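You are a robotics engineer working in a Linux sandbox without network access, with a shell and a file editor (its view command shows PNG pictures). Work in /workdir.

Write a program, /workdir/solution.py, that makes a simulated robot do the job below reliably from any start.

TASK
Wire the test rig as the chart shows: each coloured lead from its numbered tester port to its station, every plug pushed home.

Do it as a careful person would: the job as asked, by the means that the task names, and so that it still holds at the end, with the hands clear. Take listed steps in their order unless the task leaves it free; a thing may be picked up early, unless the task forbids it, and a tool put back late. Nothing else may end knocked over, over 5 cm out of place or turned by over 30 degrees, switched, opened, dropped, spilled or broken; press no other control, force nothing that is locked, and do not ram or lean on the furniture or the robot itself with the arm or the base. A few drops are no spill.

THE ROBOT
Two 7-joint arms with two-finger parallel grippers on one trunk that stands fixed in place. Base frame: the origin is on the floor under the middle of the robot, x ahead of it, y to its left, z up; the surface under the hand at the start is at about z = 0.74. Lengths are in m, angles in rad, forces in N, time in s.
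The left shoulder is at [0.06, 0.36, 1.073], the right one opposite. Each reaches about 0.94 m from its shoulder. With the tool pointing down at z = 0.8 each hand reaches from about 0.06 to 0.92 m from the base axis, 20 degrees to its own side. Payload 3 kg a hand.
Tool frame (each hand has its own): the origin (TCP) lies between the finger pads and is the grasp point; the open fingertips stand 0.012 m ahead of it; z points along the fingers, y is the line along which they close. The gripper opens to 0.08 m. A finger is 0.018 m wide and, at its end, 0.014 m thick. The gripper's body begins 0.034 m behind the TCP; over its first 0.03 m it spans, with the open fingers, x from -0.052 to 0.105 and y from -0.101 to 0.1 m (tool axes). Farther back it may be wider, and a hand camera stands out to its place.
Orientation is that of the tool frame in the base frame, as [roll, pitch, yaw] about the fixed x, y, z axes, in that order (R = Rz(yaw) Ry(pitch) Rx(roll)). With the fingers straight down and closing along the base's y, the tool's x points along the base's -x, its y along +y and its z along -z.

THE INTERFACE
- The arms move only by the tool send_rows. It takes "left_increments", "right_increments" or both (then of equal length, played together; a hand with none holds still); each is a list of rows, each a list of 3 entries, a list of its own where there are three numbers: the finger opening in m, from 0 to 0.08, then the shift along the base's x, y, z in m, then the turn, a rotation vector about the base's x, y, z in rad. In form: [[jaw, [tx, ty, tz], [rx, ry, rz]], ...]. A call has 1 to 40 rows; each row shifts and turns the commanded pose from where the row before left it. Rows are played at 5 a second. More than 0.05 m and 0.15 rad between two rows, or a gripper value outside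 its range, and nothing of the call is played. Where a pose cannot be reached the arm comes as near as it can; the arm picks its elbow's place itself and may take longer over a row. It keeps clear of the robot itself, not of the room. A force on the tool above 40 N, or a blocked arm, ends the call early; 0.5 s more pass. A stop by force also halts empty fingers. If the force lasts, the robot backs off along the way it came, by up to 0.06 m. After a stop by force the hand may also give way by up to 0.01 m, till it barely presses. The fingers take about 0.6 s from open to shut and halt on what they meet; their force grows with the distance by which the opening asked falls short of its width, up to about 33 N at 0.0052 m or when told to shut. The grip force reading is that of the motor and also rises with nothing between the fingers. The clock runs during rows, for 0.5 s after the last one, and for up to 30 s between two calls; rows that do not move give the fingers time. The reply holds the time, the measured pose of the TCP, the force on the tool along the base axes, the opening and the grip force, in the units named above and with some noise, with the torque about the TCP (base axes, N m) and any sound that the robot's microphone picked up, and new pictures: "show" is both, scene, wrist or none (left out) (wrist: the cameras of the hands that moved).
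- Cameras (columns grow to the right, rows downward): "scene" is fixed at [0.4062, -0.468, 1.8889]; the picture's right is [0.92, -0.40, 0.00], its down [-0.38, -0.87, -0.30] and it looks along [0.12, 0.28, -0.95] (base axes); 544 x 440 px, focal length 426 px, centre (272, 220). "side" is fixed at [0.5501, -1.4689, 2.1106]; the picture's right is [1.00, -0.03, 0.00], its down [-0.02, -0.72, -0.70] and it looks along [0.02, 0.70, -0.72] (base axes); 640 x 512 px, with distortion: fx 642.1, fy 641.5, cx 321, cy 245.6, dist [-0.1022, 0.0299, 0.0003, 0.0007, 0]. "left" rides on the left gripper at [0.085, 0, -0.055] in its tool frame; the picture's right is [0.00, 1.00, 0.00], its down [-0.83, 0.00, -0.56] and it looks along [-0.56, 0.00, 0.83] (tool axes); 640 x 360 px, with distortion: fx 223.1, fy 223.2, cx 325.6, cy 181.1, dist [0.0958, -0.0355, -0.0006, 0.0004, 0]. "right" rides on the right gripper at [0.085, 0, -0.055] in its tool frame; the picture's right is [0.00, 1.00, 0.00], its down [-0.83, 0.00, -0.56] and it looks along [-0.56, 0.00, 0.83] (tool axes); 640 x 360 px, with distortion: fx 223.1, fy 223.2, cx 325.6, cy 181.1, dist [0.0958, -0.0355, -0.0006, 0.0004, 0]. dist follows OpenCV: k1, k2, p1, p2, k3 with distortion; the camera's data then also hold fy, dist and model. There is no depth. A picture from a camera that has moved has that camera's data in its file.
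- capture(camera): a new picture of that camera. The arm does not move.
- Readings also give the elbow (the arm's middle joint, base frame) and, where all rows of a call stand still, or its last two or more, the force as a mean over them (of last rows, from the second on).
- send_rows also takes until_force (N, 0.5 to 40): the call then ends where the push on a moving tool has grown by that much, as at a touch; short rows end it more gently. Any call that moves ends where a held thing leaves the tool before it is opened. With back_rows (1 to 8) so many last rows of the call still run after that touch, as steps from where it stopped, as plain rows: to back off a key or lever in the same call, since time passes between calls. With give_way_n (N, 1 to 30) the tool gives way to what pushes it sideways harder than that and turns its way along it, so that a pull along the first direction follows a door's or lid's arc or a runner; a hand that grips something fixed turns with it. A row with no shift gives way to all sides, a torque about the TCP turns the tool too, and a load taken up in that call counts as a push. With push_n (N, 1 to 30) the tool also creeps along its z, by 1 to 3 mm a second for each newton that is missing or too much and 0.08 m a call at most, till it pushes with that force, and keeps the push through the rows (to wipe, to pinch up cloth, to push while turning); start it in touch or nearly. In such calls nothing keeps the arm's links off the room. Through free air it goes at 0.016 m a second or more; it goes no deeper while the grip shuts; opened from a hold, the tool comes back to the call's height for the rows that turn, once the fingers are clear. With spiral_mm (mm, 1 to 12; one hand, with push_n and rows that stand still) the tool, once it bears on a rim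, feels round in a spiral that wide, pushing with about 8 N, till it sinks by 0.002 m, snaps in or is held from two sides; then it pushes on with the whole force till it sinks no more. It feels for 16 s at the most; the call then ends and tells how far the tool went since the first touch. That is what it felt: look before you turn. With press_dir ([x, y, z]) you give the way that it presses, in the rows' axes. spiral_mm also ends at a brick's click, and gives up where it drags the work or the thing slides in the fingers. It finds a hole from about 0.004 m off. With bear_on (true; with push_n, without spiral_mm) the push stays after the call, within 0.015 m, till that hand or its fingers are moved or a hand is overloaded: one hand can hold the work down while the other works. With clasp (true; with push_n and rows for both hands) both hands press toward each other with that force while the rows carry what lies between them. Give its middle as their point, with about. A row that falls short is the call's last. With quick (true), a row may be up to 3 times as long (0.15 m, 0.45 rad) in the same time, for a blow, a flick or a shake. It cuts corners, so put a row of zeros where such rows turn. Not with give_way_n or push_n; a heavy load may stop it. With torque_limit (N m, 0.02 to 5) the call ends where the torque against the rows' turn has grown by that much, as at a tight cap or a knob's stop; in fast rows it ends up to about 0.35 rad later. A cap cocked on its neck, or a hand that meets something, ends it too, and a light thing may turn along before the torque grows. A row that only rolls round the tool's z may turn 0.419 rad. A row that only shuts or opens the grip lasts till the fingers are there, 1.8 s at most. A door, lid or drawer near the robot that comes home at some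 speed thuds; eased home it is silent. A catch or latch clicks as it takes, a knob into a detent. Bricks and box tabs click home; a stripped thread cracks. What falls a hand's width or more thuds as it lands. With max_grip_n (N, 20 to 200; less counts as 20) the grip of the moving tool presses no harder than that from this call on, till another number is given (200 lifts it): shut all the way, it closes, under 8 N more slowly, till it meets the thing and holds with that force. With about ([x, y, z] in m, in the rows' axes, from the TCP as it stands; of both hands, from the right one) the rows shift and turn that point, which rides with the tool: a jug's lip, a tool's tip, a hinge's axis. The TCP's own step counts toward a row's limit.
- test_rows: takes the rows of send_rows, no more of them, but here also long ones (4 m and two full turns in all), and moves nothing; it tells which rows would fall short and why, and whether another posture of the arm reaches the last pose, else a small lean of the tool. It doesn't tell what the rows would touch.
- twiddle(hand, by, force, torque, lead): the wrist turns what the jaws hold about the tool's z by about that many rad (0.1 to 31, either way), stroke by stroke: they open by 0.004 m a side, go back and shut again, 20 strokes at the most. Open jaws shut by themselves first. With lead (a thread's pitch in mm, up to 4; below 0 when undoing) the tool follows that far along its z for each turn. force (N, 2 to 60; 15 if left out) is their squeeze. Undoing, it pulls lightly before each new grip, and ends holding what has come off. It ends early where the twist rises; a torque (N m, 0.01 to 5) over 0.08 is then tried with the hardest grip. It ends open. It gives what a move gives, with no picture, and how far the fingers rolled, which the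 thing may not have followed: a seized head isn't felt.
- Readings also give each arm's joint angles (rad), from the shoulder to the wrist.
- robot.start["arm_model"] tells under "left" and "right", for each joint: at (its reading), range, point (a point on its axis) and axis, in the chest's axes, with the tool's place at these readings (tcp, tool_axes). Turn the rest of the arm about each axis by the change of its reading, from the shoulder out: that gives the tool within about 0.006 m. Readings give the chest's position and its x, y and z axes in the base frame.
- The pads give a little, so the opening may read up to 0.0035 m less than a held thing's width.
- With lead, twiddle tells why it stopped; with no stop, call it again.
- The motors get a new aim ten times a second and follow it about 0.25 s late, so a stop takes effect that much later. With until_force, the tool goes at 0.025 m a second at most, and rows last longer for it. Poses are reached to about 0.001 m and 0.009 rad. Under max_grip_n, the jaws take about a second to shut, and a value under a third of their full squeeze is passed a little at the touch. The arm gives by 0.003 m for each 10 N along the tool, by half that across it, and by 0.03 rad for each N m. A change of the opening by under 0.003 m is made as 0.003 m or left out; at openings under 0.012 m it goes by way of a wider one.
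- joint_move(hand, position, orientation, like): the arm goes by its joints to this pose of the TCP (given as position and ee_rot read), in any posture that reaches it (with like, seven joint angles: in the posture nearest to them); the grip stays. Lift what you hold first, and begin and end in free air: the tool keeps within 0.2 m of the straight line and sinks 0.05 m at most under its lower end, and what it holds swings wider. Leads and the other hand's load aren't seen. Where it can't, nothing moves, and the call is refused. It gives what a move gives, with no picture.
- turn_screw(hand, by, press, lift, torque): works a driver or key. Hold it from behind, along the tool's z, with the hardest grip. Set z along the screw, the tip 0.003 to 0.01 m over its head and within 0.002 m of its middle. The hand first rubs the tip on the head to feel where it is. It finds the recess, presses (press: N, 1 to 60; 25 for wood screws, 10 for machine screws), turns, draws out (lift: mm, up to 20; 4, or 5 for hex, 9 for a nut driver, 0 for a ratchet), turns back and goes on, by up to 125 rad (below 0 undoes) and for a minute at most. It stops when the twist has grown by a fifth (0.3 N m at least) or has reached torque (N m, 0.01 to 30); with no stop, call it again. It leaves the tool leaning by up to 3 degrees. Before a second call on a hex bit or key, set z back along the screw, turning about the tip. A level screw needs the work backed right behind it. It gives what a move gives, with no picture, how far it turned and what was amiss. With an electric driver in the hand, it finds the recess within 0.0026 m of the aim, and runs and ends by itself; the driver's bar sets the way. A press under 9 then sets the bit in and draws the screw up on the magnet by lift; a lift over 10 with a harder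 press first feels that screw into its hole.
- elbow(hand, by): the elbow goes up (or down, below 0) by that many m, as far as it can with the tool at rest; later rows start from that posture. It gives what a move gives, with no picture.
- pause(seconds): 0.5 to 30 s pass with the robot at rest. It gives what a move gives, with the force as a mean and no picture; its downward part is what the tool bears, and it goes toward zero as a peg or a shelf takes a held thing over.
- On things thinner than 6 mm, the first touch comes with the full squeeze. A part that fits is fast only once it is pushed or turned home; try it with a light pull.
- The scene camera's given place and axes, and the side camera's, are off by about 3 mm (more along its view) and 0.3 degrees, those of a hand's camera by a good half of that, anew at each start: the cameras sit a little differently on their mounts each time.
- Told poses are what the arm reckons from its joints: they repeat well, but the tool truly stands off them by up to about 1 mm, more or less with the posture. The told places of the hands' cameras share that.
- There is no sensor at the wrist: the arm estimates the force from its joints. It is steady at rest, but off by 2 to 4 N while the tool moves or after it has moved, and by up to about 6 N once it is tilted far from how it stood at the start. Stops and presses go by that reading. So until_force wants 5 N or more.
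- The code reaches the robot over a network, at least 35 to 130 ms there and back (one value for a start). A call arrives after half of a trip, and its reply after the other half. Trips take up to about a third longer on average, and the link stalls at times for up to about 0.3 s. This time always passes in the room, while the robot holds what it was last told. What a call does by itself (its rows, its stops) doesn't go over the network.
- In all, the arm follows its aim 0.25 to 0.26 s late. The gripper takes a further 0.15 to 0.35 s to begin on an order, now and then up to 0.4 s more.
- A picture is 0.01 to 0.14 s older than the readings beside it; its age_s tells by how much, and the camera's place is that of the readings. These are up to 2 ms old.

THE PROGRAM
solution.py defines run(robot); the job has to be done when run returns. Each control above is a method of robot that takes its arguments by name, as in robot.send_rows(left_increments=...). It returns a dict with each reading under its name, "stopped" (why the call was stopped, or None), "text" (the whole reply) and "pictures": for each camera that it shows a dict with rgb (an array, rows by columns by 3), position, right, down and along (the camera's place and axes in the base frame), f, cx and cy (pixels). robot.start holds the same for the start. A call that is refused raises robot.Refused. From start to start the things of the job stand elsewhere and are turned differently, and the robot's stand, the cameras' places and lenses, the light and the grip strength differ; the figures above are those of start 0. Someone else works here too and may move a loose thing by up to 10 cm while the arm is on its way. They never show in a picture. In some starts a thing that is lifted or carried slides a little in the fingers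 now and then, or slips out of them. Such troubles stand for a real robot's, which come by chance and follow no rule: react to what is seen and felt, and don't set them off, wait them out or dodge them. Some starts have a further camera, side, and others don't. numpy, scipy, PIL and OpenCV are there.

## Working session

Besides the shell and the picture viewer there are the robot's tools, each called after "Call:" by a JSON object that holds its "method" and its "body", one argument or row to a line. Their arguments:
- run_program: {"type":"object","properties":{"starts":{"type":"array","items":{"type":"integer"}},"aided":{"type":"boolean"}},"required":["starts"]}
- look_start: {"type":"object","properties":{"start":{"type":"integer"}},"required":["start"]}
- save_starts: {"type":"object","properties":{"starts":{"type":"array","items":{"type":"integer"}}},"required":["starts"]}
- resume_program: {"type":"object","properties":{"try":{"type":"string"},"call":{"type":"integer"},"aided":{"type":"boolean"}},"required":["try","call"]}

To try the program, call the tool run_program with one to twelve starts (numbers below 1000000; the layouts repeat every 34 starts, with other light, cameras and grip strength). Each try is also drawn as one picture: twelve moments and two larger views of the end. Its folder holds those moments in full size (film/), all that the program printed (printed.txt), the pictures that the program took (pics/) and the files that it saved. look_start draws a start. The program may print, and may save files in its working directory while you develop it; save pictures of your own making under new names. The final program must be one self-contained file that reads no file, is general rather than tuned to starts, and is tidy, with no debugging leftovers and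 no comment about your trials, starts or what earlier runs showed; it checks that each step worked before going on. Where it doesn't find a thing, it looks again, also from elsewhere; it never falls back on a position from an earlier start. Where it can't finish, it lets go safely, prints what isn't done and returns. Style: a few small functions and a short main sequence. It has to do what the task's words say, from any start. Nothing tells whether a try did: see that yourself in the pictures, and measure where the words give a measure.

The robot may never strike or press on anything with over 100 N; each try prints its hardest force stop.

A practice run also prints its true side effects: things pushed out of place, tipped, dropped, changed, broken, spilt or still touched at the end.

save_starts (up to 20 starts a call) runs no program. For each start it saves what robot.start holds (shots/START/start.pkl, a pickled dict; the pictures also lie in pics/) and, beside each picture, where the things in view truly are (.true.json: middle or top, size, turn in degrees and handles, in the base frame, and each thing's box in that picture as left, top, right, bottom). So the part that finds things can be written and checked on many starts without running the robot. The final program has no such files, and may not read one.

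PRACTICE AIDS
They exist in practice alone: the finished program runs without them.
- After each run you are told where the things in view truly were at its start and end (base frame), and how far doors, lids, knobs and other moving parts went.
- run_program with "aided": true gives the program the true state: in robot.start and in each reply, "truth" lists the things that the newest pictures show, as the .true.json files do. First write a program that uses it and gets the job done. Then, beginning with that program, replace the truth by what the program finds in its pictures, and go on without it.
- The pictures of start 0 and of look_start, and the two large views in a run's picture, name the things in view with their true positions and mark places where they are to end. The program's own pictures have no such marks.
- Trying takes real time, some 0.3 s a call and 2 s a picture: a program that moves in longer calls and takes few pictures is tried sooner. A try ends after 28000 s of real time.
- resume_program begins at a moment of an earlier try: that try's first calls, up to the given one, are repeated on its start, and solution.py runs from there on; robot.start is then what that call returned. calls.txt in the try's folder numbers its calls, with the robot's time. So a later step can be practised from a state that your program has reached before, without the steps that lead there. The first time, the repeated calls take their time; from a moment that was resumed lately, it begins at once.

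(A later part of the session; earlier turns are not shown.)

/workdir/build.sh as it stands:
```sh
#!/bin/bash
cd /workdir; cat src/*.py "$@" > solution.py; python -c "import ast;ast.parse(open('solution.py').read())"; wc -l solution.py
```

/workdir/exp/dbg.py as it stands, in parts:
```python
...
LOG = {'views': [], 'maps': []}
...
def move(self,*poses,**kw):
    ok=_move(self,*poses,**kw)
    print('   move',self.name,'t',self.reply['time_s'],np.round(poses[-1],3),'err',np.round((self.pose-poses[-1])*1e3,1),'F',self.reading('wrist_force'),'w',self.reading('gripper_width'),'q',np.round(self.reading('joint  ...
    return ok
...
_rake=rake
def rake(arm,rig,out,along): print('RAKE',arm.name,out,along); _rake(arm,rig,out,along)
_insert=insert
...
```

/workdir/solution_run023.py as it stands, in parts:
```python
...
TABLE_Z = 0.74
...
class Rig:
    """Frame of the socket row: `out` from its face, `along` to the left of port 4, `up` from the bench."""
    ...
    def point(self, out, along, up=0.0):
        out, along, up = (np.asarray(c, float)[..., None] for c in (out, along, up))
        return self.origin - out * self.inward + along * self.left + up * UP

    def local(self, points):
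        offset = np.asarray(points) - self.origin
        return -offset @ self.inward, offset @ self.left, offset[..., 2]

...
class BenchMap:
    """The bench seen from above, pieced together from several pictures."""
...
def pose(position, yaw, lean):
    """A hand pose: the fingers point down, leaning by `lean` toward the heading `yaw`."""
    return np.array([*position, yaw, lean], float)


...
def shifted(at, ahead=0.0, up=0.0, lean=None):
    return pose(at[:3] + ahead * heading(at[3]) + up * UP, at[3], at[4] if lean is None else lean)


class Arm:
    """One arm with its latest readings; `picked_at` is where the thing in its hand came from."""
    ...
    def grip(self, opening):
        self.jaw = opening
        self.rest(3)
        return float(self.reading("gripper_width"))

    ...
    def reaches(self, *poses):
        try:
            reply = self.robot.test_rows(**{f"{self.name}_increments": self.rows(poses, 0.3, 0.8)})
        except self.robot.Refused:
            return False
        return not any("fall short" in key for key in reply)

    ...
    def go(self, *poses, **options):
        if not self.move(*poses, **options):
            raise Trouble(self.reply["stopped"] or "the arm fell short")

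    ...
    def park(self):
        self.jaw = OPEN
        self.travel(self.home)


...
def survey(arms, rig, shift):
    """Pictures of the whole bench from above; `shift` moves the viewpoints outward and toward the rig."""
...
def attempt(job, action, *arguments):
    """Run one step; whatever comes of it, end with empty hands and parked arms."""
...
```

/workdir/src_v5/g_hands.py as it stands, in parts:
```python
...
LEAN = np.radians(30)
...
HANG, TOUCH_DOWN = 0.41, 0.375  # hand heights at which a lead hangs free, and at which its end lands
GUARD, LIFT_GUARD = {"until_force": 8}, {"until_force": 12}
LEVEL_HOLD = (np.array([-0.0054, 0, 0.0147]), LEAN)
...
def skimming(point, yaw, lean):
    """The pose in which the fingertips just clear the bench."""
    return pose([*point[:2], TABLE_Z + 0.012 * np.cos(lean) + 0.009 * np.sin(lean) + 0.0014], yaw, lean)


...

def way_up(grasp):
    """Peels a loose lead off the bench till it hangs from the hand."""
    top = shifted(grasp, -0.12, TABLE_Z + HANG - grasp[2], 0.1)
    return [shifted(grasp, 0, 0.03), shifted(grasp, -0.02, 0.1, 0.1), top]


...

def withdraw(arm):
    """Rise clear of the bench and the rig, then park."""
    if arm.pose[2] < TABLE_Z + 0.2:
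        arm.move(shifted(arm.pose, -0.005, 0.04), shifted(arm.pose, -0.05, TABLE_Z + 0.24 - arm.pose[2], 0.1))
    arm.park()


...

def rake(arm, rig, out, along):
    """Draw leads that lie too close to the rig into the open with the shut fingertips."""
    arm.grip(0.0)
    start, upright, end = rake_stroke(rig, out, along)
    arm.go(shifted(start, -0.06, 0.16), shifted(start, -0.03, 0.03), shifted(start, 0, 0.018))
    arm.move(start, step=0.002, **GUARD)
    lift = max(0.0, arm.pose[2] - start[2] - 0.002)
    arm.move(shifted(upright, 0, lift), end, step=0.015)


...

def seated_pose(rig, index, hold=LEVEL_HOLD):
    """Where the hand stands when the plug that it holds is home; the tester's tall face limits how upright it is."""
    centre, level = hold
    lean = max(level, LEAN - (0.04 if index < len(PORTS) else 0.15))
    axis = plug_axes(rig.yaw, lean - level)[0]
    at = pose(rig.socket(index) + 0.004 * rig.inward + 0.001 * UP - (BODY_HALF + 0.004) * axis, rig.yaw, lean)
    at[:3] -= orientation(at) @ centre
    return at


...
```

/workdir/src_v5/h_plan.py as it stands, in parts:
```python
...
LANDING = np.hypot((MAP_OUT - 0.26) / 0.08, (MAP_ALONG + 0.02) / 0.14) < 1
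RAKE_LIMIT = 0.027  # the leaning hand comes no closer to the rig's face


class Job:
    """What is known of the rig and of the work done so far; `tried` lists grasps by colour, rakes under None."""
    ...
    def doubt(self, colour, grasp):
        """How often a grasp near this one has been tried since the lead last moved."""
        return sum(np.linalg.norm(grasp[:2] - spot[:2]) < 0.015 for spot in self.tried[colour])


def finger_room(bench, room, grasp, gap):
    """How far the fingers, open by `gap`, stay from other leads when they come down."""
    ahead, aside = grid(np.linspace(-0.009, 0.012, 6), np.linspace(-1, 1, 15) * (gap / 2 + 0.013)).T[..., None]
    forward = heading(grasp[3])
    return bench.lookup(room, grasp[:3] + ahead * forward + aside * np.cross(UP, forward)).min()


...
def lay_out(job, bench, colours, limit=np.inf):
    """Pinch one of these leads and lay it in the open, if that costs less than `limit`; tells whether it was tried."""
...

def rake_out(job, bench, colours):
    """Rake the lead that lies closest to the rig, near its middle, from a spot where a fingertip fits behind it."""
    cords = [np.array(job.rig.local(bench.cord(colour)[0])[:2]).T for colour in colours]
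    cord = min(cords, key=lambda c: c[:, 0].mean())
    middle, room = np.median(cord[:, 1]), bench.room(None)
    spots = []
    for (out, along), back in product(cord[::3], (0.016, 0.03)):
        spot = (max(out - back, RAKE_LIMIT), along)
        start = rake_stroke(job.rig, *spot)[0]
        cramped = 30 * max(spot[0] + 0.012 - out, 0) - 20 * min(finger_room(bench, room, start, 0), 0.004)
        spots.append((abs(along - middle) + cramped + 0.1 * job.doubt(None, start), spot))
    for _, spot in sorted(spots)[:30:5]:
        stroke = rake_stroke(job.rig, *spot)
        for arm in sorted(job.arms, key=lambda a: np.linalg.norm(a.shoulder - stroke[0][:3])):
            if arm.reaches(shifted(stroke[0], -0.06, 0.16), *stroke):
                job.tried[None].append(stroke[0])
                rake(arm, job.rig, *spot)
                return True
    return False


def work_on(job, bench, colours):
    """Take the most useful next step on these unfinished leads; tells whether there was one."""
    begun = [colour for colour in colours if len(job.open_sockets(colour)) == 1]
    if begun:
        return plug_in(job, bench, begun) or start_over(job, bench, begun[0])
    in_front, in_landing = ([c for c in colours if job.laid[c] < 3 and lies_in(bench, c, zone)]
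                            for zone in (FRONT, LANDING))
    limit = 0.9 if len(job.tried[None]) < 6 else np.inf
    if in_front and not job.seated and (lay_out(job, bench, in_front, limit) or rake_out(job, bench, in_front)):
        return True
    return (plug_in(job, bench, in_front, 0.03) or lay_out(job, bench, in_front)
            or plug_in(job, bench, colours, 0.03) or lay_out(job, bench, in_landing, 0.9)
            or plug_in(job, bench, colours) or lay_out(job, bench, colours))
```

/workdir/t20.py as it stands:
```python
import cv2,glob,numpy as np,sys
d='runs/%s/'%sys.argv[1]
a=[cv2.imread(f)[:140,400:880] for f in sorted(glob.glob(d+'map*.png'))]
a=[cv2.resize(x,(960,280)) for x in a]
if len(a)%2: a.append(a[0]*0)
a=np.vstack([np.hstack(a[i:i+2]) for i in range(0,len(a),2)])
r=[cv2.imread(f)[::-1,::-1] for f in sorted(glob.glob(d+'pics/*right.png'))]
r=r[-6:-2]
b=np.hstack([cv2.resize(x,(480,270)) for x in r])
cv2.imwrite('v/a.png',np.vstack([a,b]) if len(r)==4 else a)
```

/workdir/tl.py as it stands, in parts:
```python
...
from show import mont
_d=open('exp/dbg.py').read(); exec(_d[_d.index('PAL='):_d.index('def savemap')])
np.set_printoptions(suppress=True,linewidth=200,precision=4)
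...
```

Call:
{"method": "resume_program", "body": {
  "try": "023_start27",
  "call": 168
}}

```text
start 27: the program ran to its end; ended at 508 s after 151 calls; force stops 1, the hardest at 40 N; side effects: none; picture: runs/028_start27/film.png
truly, at the start (base frame, m): red lead middle [0.477, -0.147, 0.743]; red plug middle [0.425, 0.038, 0.747], turned 21.0 degrees; red plug middle [0.528, -0.332, 0.747], turned -170.0 degrees; white lead middle [0.545, -0.271, 0.743]; white plug middle [0.535, -0.079, 0.747], turned 7.0 degrees; white plug middle [0.554, -0.462, 0.747], turned 174.0 degrees; blue lead middle [0.664, 0.259, 0.743]; blue plug middle [0.66, 0.451, 0.747], turned 8.0 degrees; blue plug middle [0.667, 0.068, 0.747], turned 169.0 degrees; green lead middle [0.705, -0.314, 0.743]; green plug middle [0.694, -0.122, 0.747], turned 7.0 degrees; green plug middle [0.715, -0.505, 0.747], turned 175.0 degrees; orange lead middle [0.602, -0.223, 0.743]; orange plug middle [0.576, -0.033, 0.747], turned 11.0 degrees; orange plug middle [0.627, -0.413, 0.747], turned -180.0 degrees; yellow lead middle [0.501, 0.18, 0.743]
truly, at the end (base frame, m): red lead middle [0.477, -0.147, 0.743]; red plug middle [0.425, 0.038, 0.747], turned 21.0 degrees; red plug middle [0.528, -0.332, 0.747], turned -170.0 degrees; white lead middle [0.359, 0.015, 0.744]; white plug middle [0.359, -0.176, 0.747], turned -3.0 degrees; white plug middle [0.361, 0.206, 0.749], turned 87.0 degrees; blue lead middle [0.409, 0.339, 0.743]; blue plug middle [0.403, 0.53, 0.748], turned -86.0 degrees; blue plug middle [0.407, 0.147, 0.747], turned -1.0 degrees; green lead middle [0.705, -0.314, 0.743]; green plug middle [0.694, -0.122, 0.747], turned 12.0 degrees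; green plug middle [0.715, -0.505, 0.747], turned 165.0 degrees; orange lead middle [0.401, -0.32, 0.744]; orange plug middle [0.403, -0.51, 0.749], turned 99.0 degrees; orange plug middle [0.403, -0.127, 0.747], turned -178.0 degrees; yellow lead middle [0.501, 0.18, 0.743]
   move right t 508.4 [ 0.34  -0.53   1.073  0.     0.   ] err [ 0.6  0.2 -1.   3.6 -0. ] F [0.1 0.
```

```bash
cd /workdir; cut -c1-210 runs/028_start27/out.txt
```

```text
   move left t 337.8 [0.34  0.53  1.073 0.    0.   ] err [-0.4  0.6  0.1  1.6  2. ] F [ 0.8 -1.6  1.4] w 0.0798 q [ 0.4 -1.  -0.8  2.7 -0.7  1.4  0.1] 
   move right t 338.6 [ 0.34  -0.53   1.073  0.     0.   ] err [-0.4  0.1  0.8 -3.6 -4. ] F [-1.4  1.   0.8] w 0.08 q [ 0.3 -0.9 -0.7  2.7 -0.6  1.3 -0. ] 
   move left t 344.2 [ 0.687  0.159  0.766 -0.     0.524] err [-0.8 -1.   0.1 -0.3 -1.6] F [0.4 0.8 2. ] w 0.0 q [ 0.7  0.8 -0.3  2.   0.6 -0.1 -0.1] 
   move left t 345.4 [ 0.697  0.159  0.756 -0.     0.524] err [-0.3 -0.  -0.2 -1.9 -6.6] F [-0.5  0.6  1.8] w 0.0 q [ 0.6  0.9 -0.2  1.9  0.6 -0.1 -0.1] 
0.15 z 0.7556 21.9:-1 20.6:-1 19.8:4 19.7:5 19.1:10 [ 9.9 -1.5 -1.1] [-0.3  -0.38  0.2 ]
   move left t 353.0 [ 0.698  0.159  0.756 -0.002  0.537] err [  2.8  -0.2   0.6  -0.  -14. ] F [ 1.1 -0.5  1.5] w 0.0 q [ 0.7  0.9 -0.3  1.9  0.6 -0.1 -0.1] 
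   move left t 354.1 [ 0.667  0.159  0.836 -0.     0.524] err [ 0.1  1.4 -0.3 -2.3 -0.6] F [0.4 1.2 1.5] w 0.0 q [ 0.8  0.6 -0.4  2.1  0.6 -0.1 -0. ] 
   move left t 355.3 [ 0.687  0.174  0.766 -0.     0.524] err [ 0.  -0.7  0.7  7.8 -1.6] F [0.6 0.4 2.4] w 0.0 q [ 0.6  0.8 -0.2  2.   0.6 -0.2 -0.1] 
   move left t 356.4 [ 0.697  0.174  0.756 -0.     0.524] err [-1.  -0.  -0.6 -2.3  2.4] F [-0.4  0.7  4. ] w 0.0 q [ 0.6  0.8 -0.2  2.   0.6 -0.2 -0.1] 
0.165 z 0.7557 23.3:-2 21.2:-2 20.2:-2 19.2:3 18.9:7 [7.  0.2 1.9] [-0.21 -0.4  -0.01]
   move left t 364.2 [ 0.698  0.174  0.756 -0.005  0.54 ] err [  1.7  -0.    0.1   2.  -13. ] F [-1.   1.   2.7] w 0.0 q [ 0.6  0.9 -0.2  2.   0.5 -0.2 -0.1] 
   move left t 365.3 [ 0.667  0.174  0.836 -0.     0.524] err [ 0.5  0.5 -0.3 -0.8  3.4] F [0.8 0.1 1.3] w 0.0 q [ 0.8  0.6 -0.4  2.2  0.6 -0.1 -0.1] 
   move left t 366.4 [ 0.687  0.189  0.766 -0.     0.524] err [-0.2 -0.1  0.3  0.7 -3.6] F [ 0.3 -0.6  2.9] w 0.0 q [ 0.6  0.8 -0.2  2.   0.5 -0.2 -0.1] 
   move left t 367.6 [ 0.697  0.189  0.756 -0.     0.524] err [ 0.3  0.1 -0.4 -0.8 -3.6] F [0.  0.1 2.8] w 0.0 q [ 0.6  0.8 -0.2  2.   0.5 -0.2 -0.1] 
0.18 z 0.7575 22.5:0 21.1:1 19.2:-0 18.2:-1 17.4:3 15.6:6 [ 6.2 -0.  -2.4] [-0.17 -0.17  0.06]
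   move left t 376.4 [0.701 0.189 0.758 0.002 0.534] err [  0.7  -0.1  -1.2  -0.9 -10. ] F [-0.3 -0.8  2.7] w 0.0 q [ 0.5  0.8 -0.2  2.   0.5 -0.2 -0.1] 
   move left t 377.5 [ 0.667  0.189  0.836 -0.     0.524] err [-0.5  0.8 -1.  -0.7 -1.6] F [ 1.2 -0.7  0.8] w 0.0 q [ 0.7  0.6 -0.3  2.2  0.5 -0.1 -0.1] 
   move left t 378.7 [ 0.687  0.199  0.766 -0.     0.524] err [ 0.   0.1  1.9  1.3 -1.6] F [0.1 1.  3.1] w 0.0 q [ 0.5  0.8 -0.2  2.1  0.5 -0.2 -0.1] 
   !! 380.2 stopped in row 4 (left hand): the force on the tool passed its limit at 40 N (the readings are from after the  None
   move left t 380.2 [ 0.697  0.199  0.756 -0.     0.524] err [-0.7 -0.4 -0.5  1.3 -4.6] F [0.2 1.5 1.8] w 0.01 q [ 0.5  0.8 -0.2  2.   0.5 -0.2 -0.1] SHORT
0.19 z 0.7570 21.3:-0 19.3:0 18.3:1 17.8:3 16.6:6 15.9:9 [ 8.6 -0.1 -3.5] [-0.18 -0.46  0.08]
   move left t 390.1 [0.701 0.198 0.757 0.003 0.537] err [  2.9   0.1   0.1  -1.5 -10. ] F [-0.8  0.6  5.3] w 0.0 q [ 0.5  0.8 -0.2  2.   0.5 -0.2 -0.1] 
   move left t 391.3 [ 0.667  0.199  0.836 -0.     0.524] err [-0.3  0.6 -1.7 -2.3 -6.6] F [0.3 0.1 0.5] w 0.0 q [ 0.7  0.6 -0.3  2.2  0.5 -0.1 -0.1] 
   move left t 392.4 [ 0.687  0.234  0.766 -0.     0.524] err [-0.2 -0.5  1.1 -1.9  0.4] F [-0.2  0.6  1.8] w 0.0 q [ 0.4  0.8 -0.1  2.1  0.4 -0.2 -0.1] 
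   move left t 393.8 [ 0.697  0.234  0.756 -0.     0.524] err [-0.3 -0.1 -0.6 -1.9  0.4] F [0.8 1.2 2. ] w 0.0 q [ 0.4  0.8 -0.1  2.   0.4 -0.2 -0.1] 
0.225 z 0.7565 22.1:0 20.5:1 19.3:1 18.7:4 17.6:7 [ 6.7  0.7 -2.6] [-0.29 -0.34 -0.06]
   move left t 401.4 [ 0.699  0.234  0.756 -0.002  0.532] err [  1.4   0.4  -0.8   1.5 -10. ] F [-1.  -0.1  3.3] w 0.0 q [ 0.4  0.8 -0.1  2.   0.4 -0.2 -0.1] 
   move left t 402.6 [ 0.667  0.234  0.836 -0.     0.524] err [ 0.2 -0.  -1.1  0.8 -1.6] F [1.6 1.3 1.1] w 0.0 q [ 0.5  0.6 -0.2  2.2  0.5 -0.1 -0.1] 
   move left t 403.9 [ 0.687  0.269  0.766 -0.     0.524] err [-0.2 -0.1  1.2  1.8  1.4] F [-0.7  0.7  3.1] w 0.0 q [ 0.3  0.7 -0.   2.1  0.4 -0.3 -0.1] 
   move left t 405.3 [ 0.697  0.269  0.756 -0.     0.524] err [-0.3  0.1 -0.6  2.3  0.4] F [ 0.4 -0.5  2.9] w 0.0 q [ 0.3  0.8 -0.   2.1  0.4 -0.2 -0.1] 
0.26 z 0.7575 21.2:-1 19.4:-0 18.8:-0 17.3:2 16.0:5 15.6:6 [ 5.6 -1.9 -2.2] [-0.31 -0.26  0.05]
   move left t 415.3 [0.701 0.268 0.758 0.003 0.538] err [ 2.4  0.6 -0.9 -1.4 -9. ] F [ 0.1 -0.2  5.2] w 0.0 q [ 0.3  0.8 -0.1  2.   0.4 -0.2 -0.1] 
   move left t 416.8 [ 0.667  0.269  0.836 -0.     0.524] err [-0.4 -0.6 -0.8 -0.3 -3.6] F [0.2 0.8 2. ] w 0.0 q [ 0.4  0.5 -0.1  2.3  0.4 -0.2 -0.2] 
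   move left t 418.1 [ 0.687  0.339  0.766 -0.     0.524] err [ 0.4  1.1  0.4 -0.9 -1.6] F [ 0.4 -0.5  3.3] w 0.0 q [ 0.   0.7  0.1  2.1  0.3 -0.3 -0.2] 
   move left t 419.3 [ 0.697  0.339  0.756 -0.     0.524] err [-0.2 -0.6 -0.5 -0.9 -1.6] F [ 0.1 -0.1  1.6] w 0.0 q [ 0.   0.8  0.1  2.1  0.3 -0.3 -0.2] 
0.33 z 0.7567 23.1:-0 21.5:-0 20.1:1 18.8:1 17.8:4 16.8:6 [ 5.7  0.1 -3.3] [-0.18 -0.1   0.13]
   move left t 428.1 [0.7   0.339 0.757 0.001 0.534] err [  1.3   0.   -0.8  -3.1 -10. ] F [-1.2 -0.4  2.5] w 0.0 q [ 0.   0.8  0.1  2.1  0.3 -0.3 -0.2] 
   move left t 429.2 [ 0.667  0.339  0.836 -0.     0.524] err [ 0.1  0.3 -0.7 -1.9  0.4] F [1.  1.1 1.1] w 0.0 q [ 0.1  0.5  0.   2.3  0.3 -0.2 -0.2] 
   move left t 430.8 [ 0.617  0.34   0.98  -0.002  0.1  ] err [-0.1  0.6  0.3  5.9  5. ] F [0.8 1.5 1.9] w 0.0 q [ 0.4  0.1 -0.4  2.2  0.   0.7  0. ] 
   move left t 433.0 [0.34  0.53  1.073 0.    0.   ] err [-0.2 -1.5  0.5 -3.6 -0. ] F [ 0.4 -0.2  1.5] w 0.08 q [ 0.1 -0.8 -0.5  2.7 -0.4  1.2 -0.2] 
   move right t 438.3 [ 0.687 -0.181  0.773 -0.     0.524] err [-0.6 -0.4  0.4 -0.7  1.4] F [ 0.  -0.5  1.5] w 0.0 q [ 0.6  0.8 -0.3  2.1  0.3 -0.2  0.2] 
   move right t 439.4 [ 0.697 -0.181  0.763 -0.     0.524] err [-0.2 -0.4 -0.8 -0.8 -1.6] F [0.3 0.2 0.6] w 0.0 q [ 0.6  0.8 -0.2  2.   0.3 -0.2  0.2] 
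-0.19 z 0.7632 16.0:-0 14.6:-0 13.7:0 12.0:1 12.0:5 12.0:11 [11.1  0.9 -4.2] [0.17 0.18 0.08]
   move right t 452.8 [ 0.705 -0.181  0.763 -0.002  0.517] err [ 3.3 -0.4 -0.5 -1.   8. ] F [ 0.5 -0.5  2.3] w 0.0 q [ 0.6  0.8 -0.2  2.   0.3 -0.1  0.2] 
   move right t 453.9 [ 0.667 -0.181  0.843 -0.     0.524] err [-0.  -0.2 -0.5 -1.9  0.4] F [-0.6 -0.2  1. ] w 0.0 q [ 0.7  0.6 -0.4  2.2  0.3 -0.1  0.2] 
   move right t 455.4 [ 0.687 -0.251  0.773 -0.     0.524] err [-0.2  0.3  0.5  7.9 -3.6] F [ 0.3 -1.   1. ] w 0.0 q [ 0.4  0.7 -0.1  2.1  0.2 -0.2  0.1] 
   move right t 456.5 [ 0.697 -0.251  0.763 -0.     0.524] err [ 0.6  0.2  0.3 -1.9  3.4] F [-1.   0.4  0.7] w 0.0 q [ 0.4  0.8 -0.1  2.1  0.2 -0.2  0.1] 
-0.26 z 0.7635 17.6:0 16.5:0 14.8:0 13.6:-1 12.3:-1 12.0:6 [ 5.9 -0.6 -1.1] [-0.04 -0.1   0.02]
   move right t 468.8 [ 0.705 -0.25   0.764 -0.002  0.525] err [ 1.9  0.1 -0.2 -0.   2. ] F [-0.5  1.2  0.2] w 0.0 q [ 0.4  0.8 -0.1  2.   0.2 -0.2  0.1] 
   move right t 470.0 [ 0.667 -0.251  0.843 -0.     0.524] err [-0.5 -0.5 -0.7  1.3 -1.6] F [ 0.1 -0.6 -0.8] w 0.0 q [ 0.5  0.5 -0.2  2.3  0.2 -0.1  0.1] 
   move right t 471.4 [ 0.687 -0.321  0.773 -0.     0.524] err [ 0.5  0.2  1.3  1.3 -1.6] F [0.3 0.4 0.9] w 0.0 q [ 0.1  0.7 -0.   2.2  0.1 -0.3 -0. ] 
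   move right t 472.5 [ 0.697 -0.321  0.763 -0.     0.524] err [ 0.3  0.2 -0.8 -4.3 -1.6] F [-0.9 -0.4  0.7] w 0.0 q [ 0.1  0.8 -0.   2.1  0.1 -0.2 -0. ] 
-0.33 z 0.7630 17.0:0 15.1:-0 14.1:-0 12.1:1 12.1:4 12.0:8 [ 8.4  1.1 -4.2] [0.09 0.11 0.14]
   move right t 485.9 [ 0.705 -0.321  0.763 -0.007  0.52 ] err [3.4 0.7 0.  2.  4. ] F [ 0.2 -0.6  1.2] w 0.0 q [ 0.1  0.8 -0.   2.1  0.1 -0.2 -0. ] 
   move right t 487.0 [ 0.667 -0.321  0.843 -0.     0.524] err [-0.7 -1.2 -1.3  2.3  0.4] F [ 0.1 -1.4  2.1] w 0.0 q [ 0.2  0.5 -0.1  2.3  0.1 -0.2 -0. ] 
   move right t 488.5 [ 0.687 -0.391  0.773 -0.     0.524] err [ 0.1  0.7  0.6 -2.3 -1.6] F [-0.3  0.   0.6] w 0.0 q [-0.1  0.7  0.1  2.2  0.  -0.3 -0.1] 
   move right t 489.7 [ 0.697 -0.391  0.763 -0.     0.524] err [-0.   0.3 -0.3 -3.3 -1.6] F [ 0.2 -0.8  0.5] w 0.0 q [-0.1  0.8  0.1  2.1  0.  -0.3 -0.1] 
-0.4 z 0.7631 16.3:-0 15.5:-0 13.5:0 11.9:0 11.9:4 11.9:9 [ 8.5 -1.4 -1.5] [ 0.16 -0.04  0.34]
   move right t 503.1 [ 0.705 -0.39   0.763 -0.003  0.519] err [ 3.6 -0.9  0.1  0.4  6. ] F [ 1.4 -0.5  0.3] w 0.0 q [-0.1  0.8  0.1  2.1  0.  -0.2 -0.1] 
   move right t 504.4 [ 0.667 -0.391  0.843 -0.     0.524] err [-0.9  0.7  0.1 -2.3  1.4] F [ 0.3 -0.2  0.3] w 0.0 q [-0.1  0.5  0.1  2.3  0.  -0.2 -0.1] 
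   move right t 506.1 [ 0.616 -0.39   0.98  -0.003  0.1  ] err [0.3 0.2 0.6 4.8 3. ] F [ 0.8 -0.1 -0.1] w 0.0 q [-0.1  0.1  0.1  2.2  0.   0.7 -0.1] 
   move right t 508.4 [ 0.34  -0.53   1.073  0.     0.   ] err [ 0.6  0.2 -1.   3.6 -0. ] F [0.1 0.  0.8] w 0.08 q [-0.4 -0.7 -0.2  2.7 -0.1  1.1 -0.4] 
real 79.07412266731262
```

```bash
cd /workdir; python - <<'EOF'
import re
p='src/g_hands.py'; s=open(p).read()
s=s.replace('LIFT_GUARD','SNAG_GUARD')
a=s.index('def rake(arm'); b=s.index('def seated_pose')
s=s[:a]+'''def rake(arm, stroke):
    """Draw the shut fingertips over the bench, to bring leads that lie too close to the rig into the open."""
    start, *middle, end = stroke
    arm.grip(0.0)
    arm.go(shifted(start, -0.06, 0.16), shifted(start, -0.03, 0.03), shifted(start, -0.006, 0.018))
    arm.move(shifted(start, 0, 0.018), start, step=0.002, **GUARD)
    lift = max(0.0, arm.pose[2] - start[2] - 0.002)
    arm.move(*[shifted(at, 0, lift) for at in middle], end, step=0.015, **SNAG_GUARD)


def rake_stroke(rig, out, along):
    return [skimming(rig.point(o, along), rig.yaw, lean) for o, lean in ((out, LEAN), (out + 0.06, 0.15), (0.25, 0.15))]


'''+s[b:]
s=s.replace('''def withdraw(arm):
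    """Rise clear of the bench and the rig, then park."""
    if arm.pose[2] < TABLE_Z + 0.2:
        arm.move(shifted(arm.pose, -0.005, 0.04), shifted(arm.pose, -0.05, TABLE_Z + 0.24 - arm.pose[2], 0.1))
''','''def withdraw(arm):
    """Rise clear of the bench and the rig, then park."""
    if arm.pose[2] < TABLE_Z + 0.2:
        arm.move(*way_out(arm.pose))
''')
s=s.replace('''def way_up(grasp):''','''def way_out(at):
    return [shifted(at, -0.005, 0.04), shifted(at, -0.05, TABLE_Z + 0.24 - at[2], 0.1)]


def way_up(grasp):''')
open(p,'w').write(s)
p='src/h_plan.py'; s=open(p).read()
s=s.replace("RAKE_LIMIT = 0.027  # the leaning hand comes no closer to the rig's face\n","RAKE_LIMIT = 0.023  # the leaning hand comes no closer to the rig's face\nRAKES = 16\n")
a=s.index('def rake_out'); b=s.index('def work_on')
s=s[:a]+'''def rake_strokes(job, bench, cord):
    """Strokes that start behind a cord, given as (out, along); first near its middle, where a fingertip fits."""
    middle, room = np.median(cord[:, 1]), bench.room(None)
    spots = []
    for (out, along), back in product(cord[::3], (0.016, 0.03)):
        spot = (max(out - back, RAKE_LIMIT), along)
        start = rake_stroke(job.rig, *spot)[0]
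        cramped = 30 * max(spot[0] + 0.012 - out, 0) - 20 * min(finger_room(bench, room, start, 0), 0.004)
        spots.append((abs(along - middle) + cramped + 0.1 * job.doubt(None, start), spot))
    return [rake_stroke(job.rig, *spot) for _, spot in sorted(spots)[:30:5]]


def sweep_strokes(job, cord):
    """Strokes that push a plug along the rig's face, so that its cord buckles outward; the outer plug first."""
    strokes = []
    for way in (1, -1) if cord[:, 1].mean() > 0 else (-1, 1):
        out, along = cord[np.argmax(way * cord[:, 1])]
        start, end = (rake_stroke(job.rig, max(out - 0.004, RAKE_LIMIT), along + way * run) for run in (0.04, -0.13))
        strokes.append([start[0], *end])
    return sorted(strokes, key=lambda stroke: job.doubt(None, stroke[0]))


def rake_out(job, bench, colours):
    """Rake the lead that lies closest to the rig; if it hugs the face, every other stroke is a sweep."""
    cords = [np.array(job.rig.local(bench.cord(colour)[0])[:2]).T for colour in colours]
    cord = min(cords, key=lambda c: c[:, 0].mean())
    strokes = rake_strokes(job, bench, cord)
    if strokes and np.percentile(cord[:, 0], 90) < 0.04 and len(job.tried[None]) % 2:
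        strokes = sweep_strokes(job, cord) + strokes
    for stroke in strokes:
        for arm in sorted(job.arms, key=lambda a: np.linalg.norm(a.shoulder - stroke[0][:3])):
            if arm.reaches(shifted(stroke[0], -0.06, 0.16), *stroke, *way_out(stroke[-1])):
                job.tried[None].append(stroke[0])
                rake(arm, stroke)
                return True
    return False


'''+s[b:]
s=s.replace('''    limit = 0.9 if len(job.tried[None]) < 6 else np.inf
    if in_front and not job.seated and (lay_out(job, bench, in_front, limit) or rake_out(job, bench, in_front)):
        return True
''','''    rakes = len(job.tried[None])
    if in_front and not job.seated and rakes < RAKES:
        if lay_out(job, bench, in_front, 0.9 if rakes < 6 else np.inf) or rake_out(job, bench, in_front):
            return True
''')
open(p,'w').write(s)
p='exp/dbg.py'; s=open(p).read()
s=s.replace("def rake(arm,rig,out,along): print('RAKE',arm.name,out,along); _rake(arm,rig,out,along)","def rake(arm,stroke): print('RAKE',arm.name,'sweep' if len(stroke)>3 else 'rake',[np.round(Rig(*np.array(LOG['rig'])[[0,1,3]]).local(s[:3])[:2],3) for s in stroke[:2]]); _rake(arm,stroke)")
open(p,'w').write(s)
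EOF
diff -r src_v5 src | head -150
cat > exp/near5.py <<'EOF'

def _run(robot):
    arms=[Arm(robot,'left'),Arm(robot,'right')]
    for a in arms: withdraw(a)
    rig=Rig(0.7208,0.0094,-0.0005)
    job=Job(arms,rig,{'red':(8,0),'white':(7,1),'blue':(9,2),'green':(11,3),'orange':(10,4),'yellow':(12,5),'purple':(13,6)})
    for i in range(6):
        M=BenchMap(survey(arms,rig,0),rig)
        if rig.local(M.cord('green')[0])[0].max()>0.15: break
        attempt(job,rake_out,job,M,['green'])
EOF
./build.sh exp/dbg.py exp/near5.py
```

```text
diff -r src_v5/g_hands.py src/g_hands.py
10c10
< GUARD, LIFT_GUARD = {"until_force": 8}, {"until_force": 12}
---
> GUARD, SNAG_GUARD = {"until_force": 8}, {"until_force": 12}
39a40,43
> def way_out(at):
>     return [shifted(at, -0.005, 0.04), shifted(at, -0.05, TABLE_Z + 0.24 - at[2], 0.1)]
> 
> 
54c58
<     arm.go(*way_up(arm.pose), step=0.03, **LIFT_GUARD)
---
>     arm.go(*way_up(arm.pose), step=0.03, **SNAG_GUARD)
83c87
<         arm.move(shifted(arm.pose, -0.005, 0.04), shifted(arm.pose, -0.05, TABLE_Z + 0.24 - arm.pose[2], 0.1))
---
>         arm.move(*way_out(arm.pose))
135,136c139,141
< def rake(arm, rig, out, along):
<     """Draw leads that lie too close to the rig into the open with the shut fingertips."""
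---
> def rake(arm, stroke):
>     """Draw the shut fingertips over the bench, to bring leads that lie too close to the rig into the open."""
>     start, *middle, end = stroke
138,140c143,144
<     start, upright, end = rake_stroke(rig, out, along)
<     arm.go(shifted(start, -0.06, 0.16), shifted(start, -0.03, 0.03), shifted(start, 0, 0.018))
<     arm.move(start, step=0.002, **GUARD)
---
>     arm.go(shifted(start, -0.06, 0.16), shifted(start, -0.03, 0.03), shifted(start, -0.006, 0.018))
>     arm.move(shifted(start, 0, 0.018), start, step=0.002, **GUARD)
142c146
<     arm.move(shifted(upright, 0, lift), end, step=0.015)
---
>     arm.move(*[shifted(at, 0, lift) for at in middle], end, step=0.015, **SNAG_GUARD)
diff -r src_v5/h_plan.py src/h_plan.py
14c14,15
< RAKE_LIMIT = 0.027  # the leaning hand comes no closer to the rig's face
---
> RAKE_LIMIT = 0.023  # the leaning hand comes no closer to the rig's face
> RAKES = 16
196,199c197,198
< def rake_out(job, bench, colours):
<     """Rake the lead that lies closest to the rig, near its middle, from a spot where a fingertip fits behind it."""
<     cords = [np.array(job.rig.local(bench.cord(colour)[0])[:2]).T for colour in colours]
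<     cord = min(cords, key=lambda c: c[:, 0].mean())
---
> def rake_strokes(job, bench, cord):
>     """Strokes that start behind a cord, given as (out, along); first near its middle, where a fingertip fits."""
207,208c206,226
<     for _, spot in sorted(spots)[:30:5]:
<         stroke = rake_stroke(job.rig, *spot)
---
>     return [rake_stroke(job.rig, *spot) for _, spot in sorted(spots)[:30:5]]
> 
> 
> def sweep_strokes(job, cord):
>     """Strokes that push a plug along the rig's face, so that its cord buckles outward; the outer plug first."""
>     strokes = []
>     for way in (1, -1) if cord[:, 1].mean() > 0 else (-1, 1):
>         out, along = cord[np.argmax(way * cord[:, 1])]
>         start, end = (rake_stroke(job.rig, max(out - 0.004, RAKE_LIMIT), along + way * run) for run in (0.04, -0.13))
>         strokes.append([start[0], *end])
>     return sorted(strokes, key=lambda stroke: job.doubt(None, stroke[0]))
> 
> 
> def rake_out(job, bench, colours):
>     """Rake the lead that lies closest to the rig; if it hugs the face, every other stroke is a sweep."""
>     cords = [np.array(job.rig.local(bench.cord(colour)[0])[:2]).T for colour in colours]
>     cord = min(cords, key=lambda c: c[:, 0].mean())
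>     strokes = rake_strokes(job, bench, cord)
>     if strokes and np.percentile(cord[:, 0], 90) < 0.04 and len(job.tried[None]) % 2:
>         strokes = sweep_strokes(job, cord) + strokes
>     for stroke in strokes:
210c228
<             if arm.reaches(shifted(stroke[0], -0.06, 0.16), *stroke):
---
>             if arm.reaches(shifted(stroke[0], -0.06, 0.16), *stroke, *way_out(stroke[-1])):
212c230
<                 rake(arm, job.rig, *spot)
---
>                 rake(arm, stroke)
224,226c242,245
<     limit = 0.9 if len(job.tried[None]) < 6 else np.inf
<     if in_front and not job.seated and (lay_out(job, bench, in_front, limit) or rake_out(job, bench, in_front)):
<         return True
---
>     rakes = len(job.tried[None])
>     if in_front and not job.seated and rakes < RAKES:
>         if lay_out(job, bench, in_front, 0.9 if rakes < 6 else np.inf) or rake_out(job, bench, in_front):
>             return True
1307 solution.py
```

Call:
{"method": "resume_program", "body": {
  "try": "023_start27",
  "call": 168
}}

```text
start 27: the program ran to its end; ended at 400 s after 36 calls; force stops 0; side effects: none; picture: runs/029_start27/film.png
truly, at the start (base frame, m): red lead middle [0.477, -0.147, 0.743]; red plug middle [0.425, 0.038, 0.747], turned 21.0 degrees; red plug middle [0.528, -0.332, 0.747], turned -170.0 degrees; white lead middle [0.545, -0.271, 0.743]; white plug middle [0.535, -0.079, 0.747], turned 7.0 degrees; white plug middle [0.554, -0.462, 0.747], turned 174.0 degrees; blue lead middle [0.664, 0.259, 0.743]; blue plug middle [0.66, 0.451, 0.747], turned 8.0 degrees; blue plug middle [0.667, 0.068, 0.747], turned 169.0 degrees; green lead middle [0.705, -0.314, 0.743]; green plug middle [0.694, -0.122, 0.747], turned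 7.0 degrees; green plug middle [0.715, -0.505, 0.747], turned 175.0 degrees; orange lead middle [0.602, -0.223, 0.743]; orange plug middle [0.576, -0.033, 0.747], turned 11.0 degrees; orange plug middle [0.627, -0.413, 0.747], turned -180.0 degrees; yellow lead middle [0.501, 0.18, 0.743]
truly, at the end (base frame, m): red lead middle [0.451, -0.149, 0.743]; red plug middle [0.425, 0.038, 0.747], turned -166.0 degrees; red plug middle [0.499, -0.326, 0.747], turned -137.0 degrees; white lead middle [0.359, 0.015, 0.744]; white plug middle [0.359, -0.176, 0.747], turned -3.0 degrees; white plug middle [0.361, 0.206, 0.749], turned 87.0 degrees; blue lead middle [0.409, 0.339, 0.743]; blue plug middle [0.403, 0.53, 0.748], turned -86.0 degrees; blue plug middle [0.407, 0.147, 0.747], turned -1.0 degrees; green lead middle [0.53, -0.296, 0.743]; green plug middle [0.566, -0.173, 0.747], turned -68.0 degrees; green plug middle [0.653, -0.416, 0.747], turned 63.0 degrees; orange lead middle [0.401, -0.32, 0.744]; orange plug middle [0.403, -0.51, 0.749], turned 99.0 degrees; orange plug middle [0.403, -0.127, 0.747], turned -178.0 degrees; yellow lead middle [0.501, 0.18, 0.743]
MAP 1 t397 c36 | r(0.22,-0.34) r(0.30,0.03) o(0.32,-0.52) o(0.32,-0.14) y(0.21,0.36) y(0.24,-0.02) g
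```

```bash
cd /workdir; grep -E -A5 '^RAKE|!!|Traceback' runs/029_start27/out.txt | cut -c1-200; python t20.py 029_start27
```

```text
RAKE right rake [array([ 0.023, -0.273]), array([ 0.083, -0.273])]
   move right t 363.4 [ 0.692 -0.264  0.774 -0.     0.524] err [-1.  -0.   1.4  2.4 -1.6] F [-1.2 -0.1  1.3] w 0.0 q [ 0.3  0.7 -0.1  2.1  0.2 -0.2  0. ] 
   !! 367.0 stopped in row 14 (right hand): the force on the tool changed by as much as was asked; the commanded pose now  None
   move right t 367.0 [ 0.698 -0.264  0.756 -0.     0.524] err [ 0.7 -0.4  2.3 -6.4 -0.6] F [-0.2 -0.6  3.3] w 0.0 q [ 0.3  0.8 -0.1  2.1  0.2 -0.2  0. ] SHORT
   move right t 376.7 [ 0.471 -0.263  0.755 -0.     0.15 ] err [2.3 0.5 2.2 5.  9. ] F [5.8 0.9 6.3] w 0.0 q [ 0.3  0.4 -0.   2.7  0.3 -0.1  0. ] 
   move right t 379.2 [ 0.423 -0.263  0.98   0.004  0.1  ] err [-2.3  0.2 -2.6 -3.  -7. ] F [ 0.1 -0.1 -0.2] w 0.0 q [ 0.7 -0.5 -0.5  2.8 -0.4  0.7  0.6] 
   move right t 381.2 [ 0.34  -0.53   1.073  0.     0.   ] err [-0.2 -0.5  0.3  3.6 -0. ] F [ 0.8 -0.1  1.4] w 0.08 q [ 0.3 -1.  -0.7  2.7 -0.6  1.3 -0. ] 
   move left t 384.4 [ 0.431  0.13   1.13  -0.    -0.1  ] err [-0.1  0.4 -0.1  2.  -5. ] F [-0.1  0.8  1.5] w 0.0798 q [ 0.9 -0.3 -0.3  2.2 -0.1  1.3  0.6] 
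```

View /workdir/v/a.png

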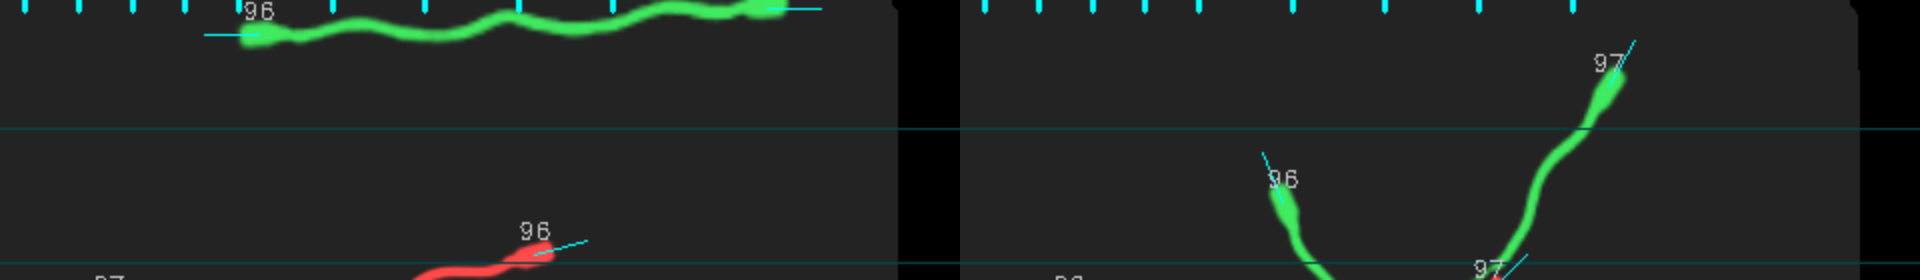

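```bash
cd /workdir; cat > exp/near6.py <<'EOF'

def _run(robot):
    arms=[Arm(robot,'left'),Arm(robot,'right')]
    for a in arms: withdraw(a)
    rig=Rig(0.7208,0.0094,-0.0005)
    arm=arms[1]; arm.grip(0.)
    for along in (-0.134,-0.18,-0.27,-0.24,-0.37,-0.40,-0.34,-0.2,-0.28):
        s=skimming(rig.point(0.06,along),rig.yaw,0.45); e=skimming(rig.point(0.0235,along),rig.yaw,LEAN)
        arm.move(shifted(s,0,0.05),shifted(s,0,0.012)); arm.move(s,step=0.002,**GUARD); arm.move(e,step=0.003,**GUARD); arm.move(shifted(arm.pose,0,0.012),step=0.004); arm.move(shifted(s,0,0.05))
    withdraw(arm)
    job=Job(arms,rig,{'red':(8,0),'white':(7,1),'blue':(9,2),'green':(11,3),'orange':(10,4),'yellow':(12,5),'purple':(13,6)})
    for i in range(8):
        M=BenchMap(survey(arms,rig,0),rig)
        if rig.local(M.cord('green')[0])[0].max()>0.15: break
        attempt(job,rake_out,job,M,['green'])
EOF
./build.sh exp/dbg.py exp/near6.py
```

```text
1312 solution.py
```

Call:
{"method": "resume_program", "body": {
  "try": "023_start27",
  "call": 168
}}

```text
start 27: the program ran to its end; ended at 568 s after 125 calls; force stops 0; side effects: none; picture: runs/030_start27/film.png
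truly, at the start (base frame, m): red lead middle [0.477, -0.147, 0.743]; red plug middle [0.425, 0.038, 0.747], turned 21.0 degrees; red plug middle [0.528, -0.332, 0.747], turned -170.0 degrees; white lead middle [0.545, -0.271, 0.743]; white plug middle [0.535, -0.079, 0.747], turned 7.0 degrees; white plug middle [0.554, -0.462, 0.747], turned 174.0 degrees; blue lead middle [0.664, 0.259, 0.743]; blue plug middle [0.66, 0.451, 0.747], turned 8.0 degrees; blue plug middle [0.667, 0.068, 0.747], turned 169.0 degrees; green lead middle [0.705, -0.314, 0.743]; green plug middle [0.694, -0.122, 0.747], turned 7.0 degrees; green plug middle [0.715, -0.505, 0.747], turned 175.0 degrees; orange lead middle [0.602, -0.223, 0.743]; orange plug middle [0.576, -0.033, 0.747], turned 11.0 degrees; orange plug middle [0.627, -0.413, 0.747], turned -180.0 degrees; yellow lead middle [0.501, 0.18, 0.743]
truly, at the end (base frame, m): red lead middle [0.455, -0.148, 0.743]; red plug middle [0.425, 0.038, 0.747], turned 15.0 degrees; red plug middle [0.462, -0.337, 0.747], turned -169.0 degrees; white lead middle [0.359, 0.015, 0.744]; white plug middle [0.359, -0.176, 0.747], turned -3.0 degrees; white plug middle [0.361, 0.206, 0.749], turned 87.0 degrees; blue lead middle [0.409, 0.339, 0.743]; blue plug middle [0.403, 0.53, 0.748], turned -86.0 degrees; blue plug middle [0.407, 0.147, 0.747], turned -1.0 degrees; green lead middle [0.491, -0.25, 0.746]; green plug middle [0.579, -0.143, 0.747], turned -74.0 degrees; green plug middle [0.591, -0.348, 0.747], turned -101.0 degrees; orange lead middle [0.401, -0.32, 0.744]; orange plug middle [0.403, -0.51, 0.749], turned 99.0 degrees; orange plug middle [0.403, -0.127, 0.747], turned -178.0 degrees; yellow lead middle [0.501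, 0.18, 0.743]
MAP 3 t566 c125 | r(0.30,0.03) r(0.26,-0.35) o(0.32,-0.52) o(0.32,-0.14) y(0.24,-0.02) y(0.21,0.36)
```

```bash
cd /workdir; grep -E -A5 '^RAKE|Traceback' runs/030_start27/out.txt | cut -c1-200; grep -E '^MAP' runs/030_start27/out.txt | cut -c1-20; python t20.py 030_start27
```

```text
RAKE right rake [array([ 0.023, -0.368]), array([ 0.083, -0.368])]
   move right t 450.8 [ 0.692 -0.358  0.774 -0.     0.524] err [-0.  -0.   1.   2.3 -5.6] F [-0.2  0.1  0.5] w 0.0 q [-0.1  0.7  0.2  2.1  0.7 -0.3 -0.7] 
   move right t 454.2 [ 0.698 -0.358  0.756 -0.     0.524] err [ 0.3  0.1 -0.4 -8.8  0.4] F [-0.3  0.1  3.5] w 0.0 q [-0.1  0.8  0.2  2.   0.7 -0.3 -0.7] 
   move right t 463.8 [ 0.471 -0.358  0.755 -0.     0.15 ] err [ 0.3  0.2 -0.   0.7  4. ] F [ 1.1 -0.4 -0.6] w 0.0 q [ 0.   0.4  0.1  2.6  0.9 -0.1 -0.8] 
   move right t 466.0 [ 0.421 -0.358  0.98   0.     0.1  ] err [-0.9 -1.5 -0.1  2.8  0. ] F [0.2 0.7 0.1] w 0.0 q [ 0.5 -0.6 -0.5  2.8 -0.4  0.7  0.3] 
   move right t 467.6 [ 0.34  -0.53   1.073  0.     0.   ] err [ 0.9  1.3 -0.1 -1.6 -0. ] F [0.9 0.8 0.1] w 0.0795 q [ 0.2 -0.9 -0.7  2.7 -0.5  1.3 -0.1] 
--
RAKE right sweep [array([ 0.023, -0.567]), array([ 0.023, -0.397])]
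   move right t 490.8 [ 0.692 -0.557  0.774 -0.     0.524] err [ 0.2  0.1  0.4 -0.3  0.4] F [-0.5 -1.4  1.2] w 0.0 q [ 2.5 -0.8 -2.9  2.  -0.3 -0.1 -0.2] 
   move right t 494.0 [ 0.698 -0.557  0.756 -0.     0.524] err [ 0.1 -0.  -0.3 -1.3  0.4] F [-0.2 -0.5  1.2] w 0.0 q [ 2.5 -0.8 -2.9  2.  -0.1 -0.1 -0.3] 
   !! 499.1 stopped in row 8 (right hand): the force on the tool changed by as much as was asked; the commanded pose now l None
   move right t 499.1 [ 0.471 -0.387  0.755 -0.     0.15 ] err [226.5 -70.7   1.2  -1.3 374. ] F [ 0.8 -1.4 -0.4] w 0.0 q [ 2.8 -0.8 -2.9  2.1  0.4 -0.2 -0.6] SHORT
   move right t 502.4 [ 0.647 -0.458  0.98  -0.002  0.1  ] err [  28.    -0.4 -116.6    2.1  274. ] F [-0.1 -0.6  0.6] w 0.0 q [ 2.8 -0.8 -2.8  1.5  2.9 -0.6 -3.1] SHORT
--
RAKE right rake [array([ 0.023, -0.267]), array([ 0.083, -0.267])]
   move right t 531.9 [ 0.692 -0.258  0.774 -0.     0.524] err [-0.8 -0.1 -0.1 -1.3 -3.6] F [ 0.7 -0.2  1. ] w 0.0 q [ 0.4  0.7 -0.2  2.1 -0.1 -0.2  0.3] 
   move right t 535.2 [ 0.698 -0.258  0.756 -0.     0.524] err [ 0.5 -0.3 -0.4 -1.9  5.4] F [ 0.5 -1.   1.7] w 0.0 q [ 0.4  0.8 -0.2  2.1 -0.1 -0.2  0.3] 
   move right t 544.9 [ 0.471 -0.257  0.755 -0.     0.15 ] err [ 0.3 -0.4  0.4  4.3  0. ] F [ 0.6 -1.2 -0.4] w 0.0 q [ 0.4  0.4 -0.1  2.7 -0.  -0.1  0.3] 
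   move right t 546.6 [ 0.421 -0.258  0.98   0.004  0.1  ] err [-0.1  0.6 -0.9 -2.2  1. ] F [-0.4  0.8 -0.2] w 0.0 q [ 0.5 -0.4 -0.2  2.8 -0.2  0.7  0.4] 
   move right t 548.6 [ 0.34  -0.53   1.073  0.     0.   ] err [-0.6  0.9  0.  -1.6  2. ] F [ 0.   1.5 -0.8] w 0.0795 q [ 0.1 -0.8 -0.6  2.7 -0.4  1.2 -0.2] 
MAP 0 t442 c65 | r(0
MAP 1 t482 c85 | r(0
MAP 2 t523 c105 | r(
MAP 3 t566 c125 | r(
```

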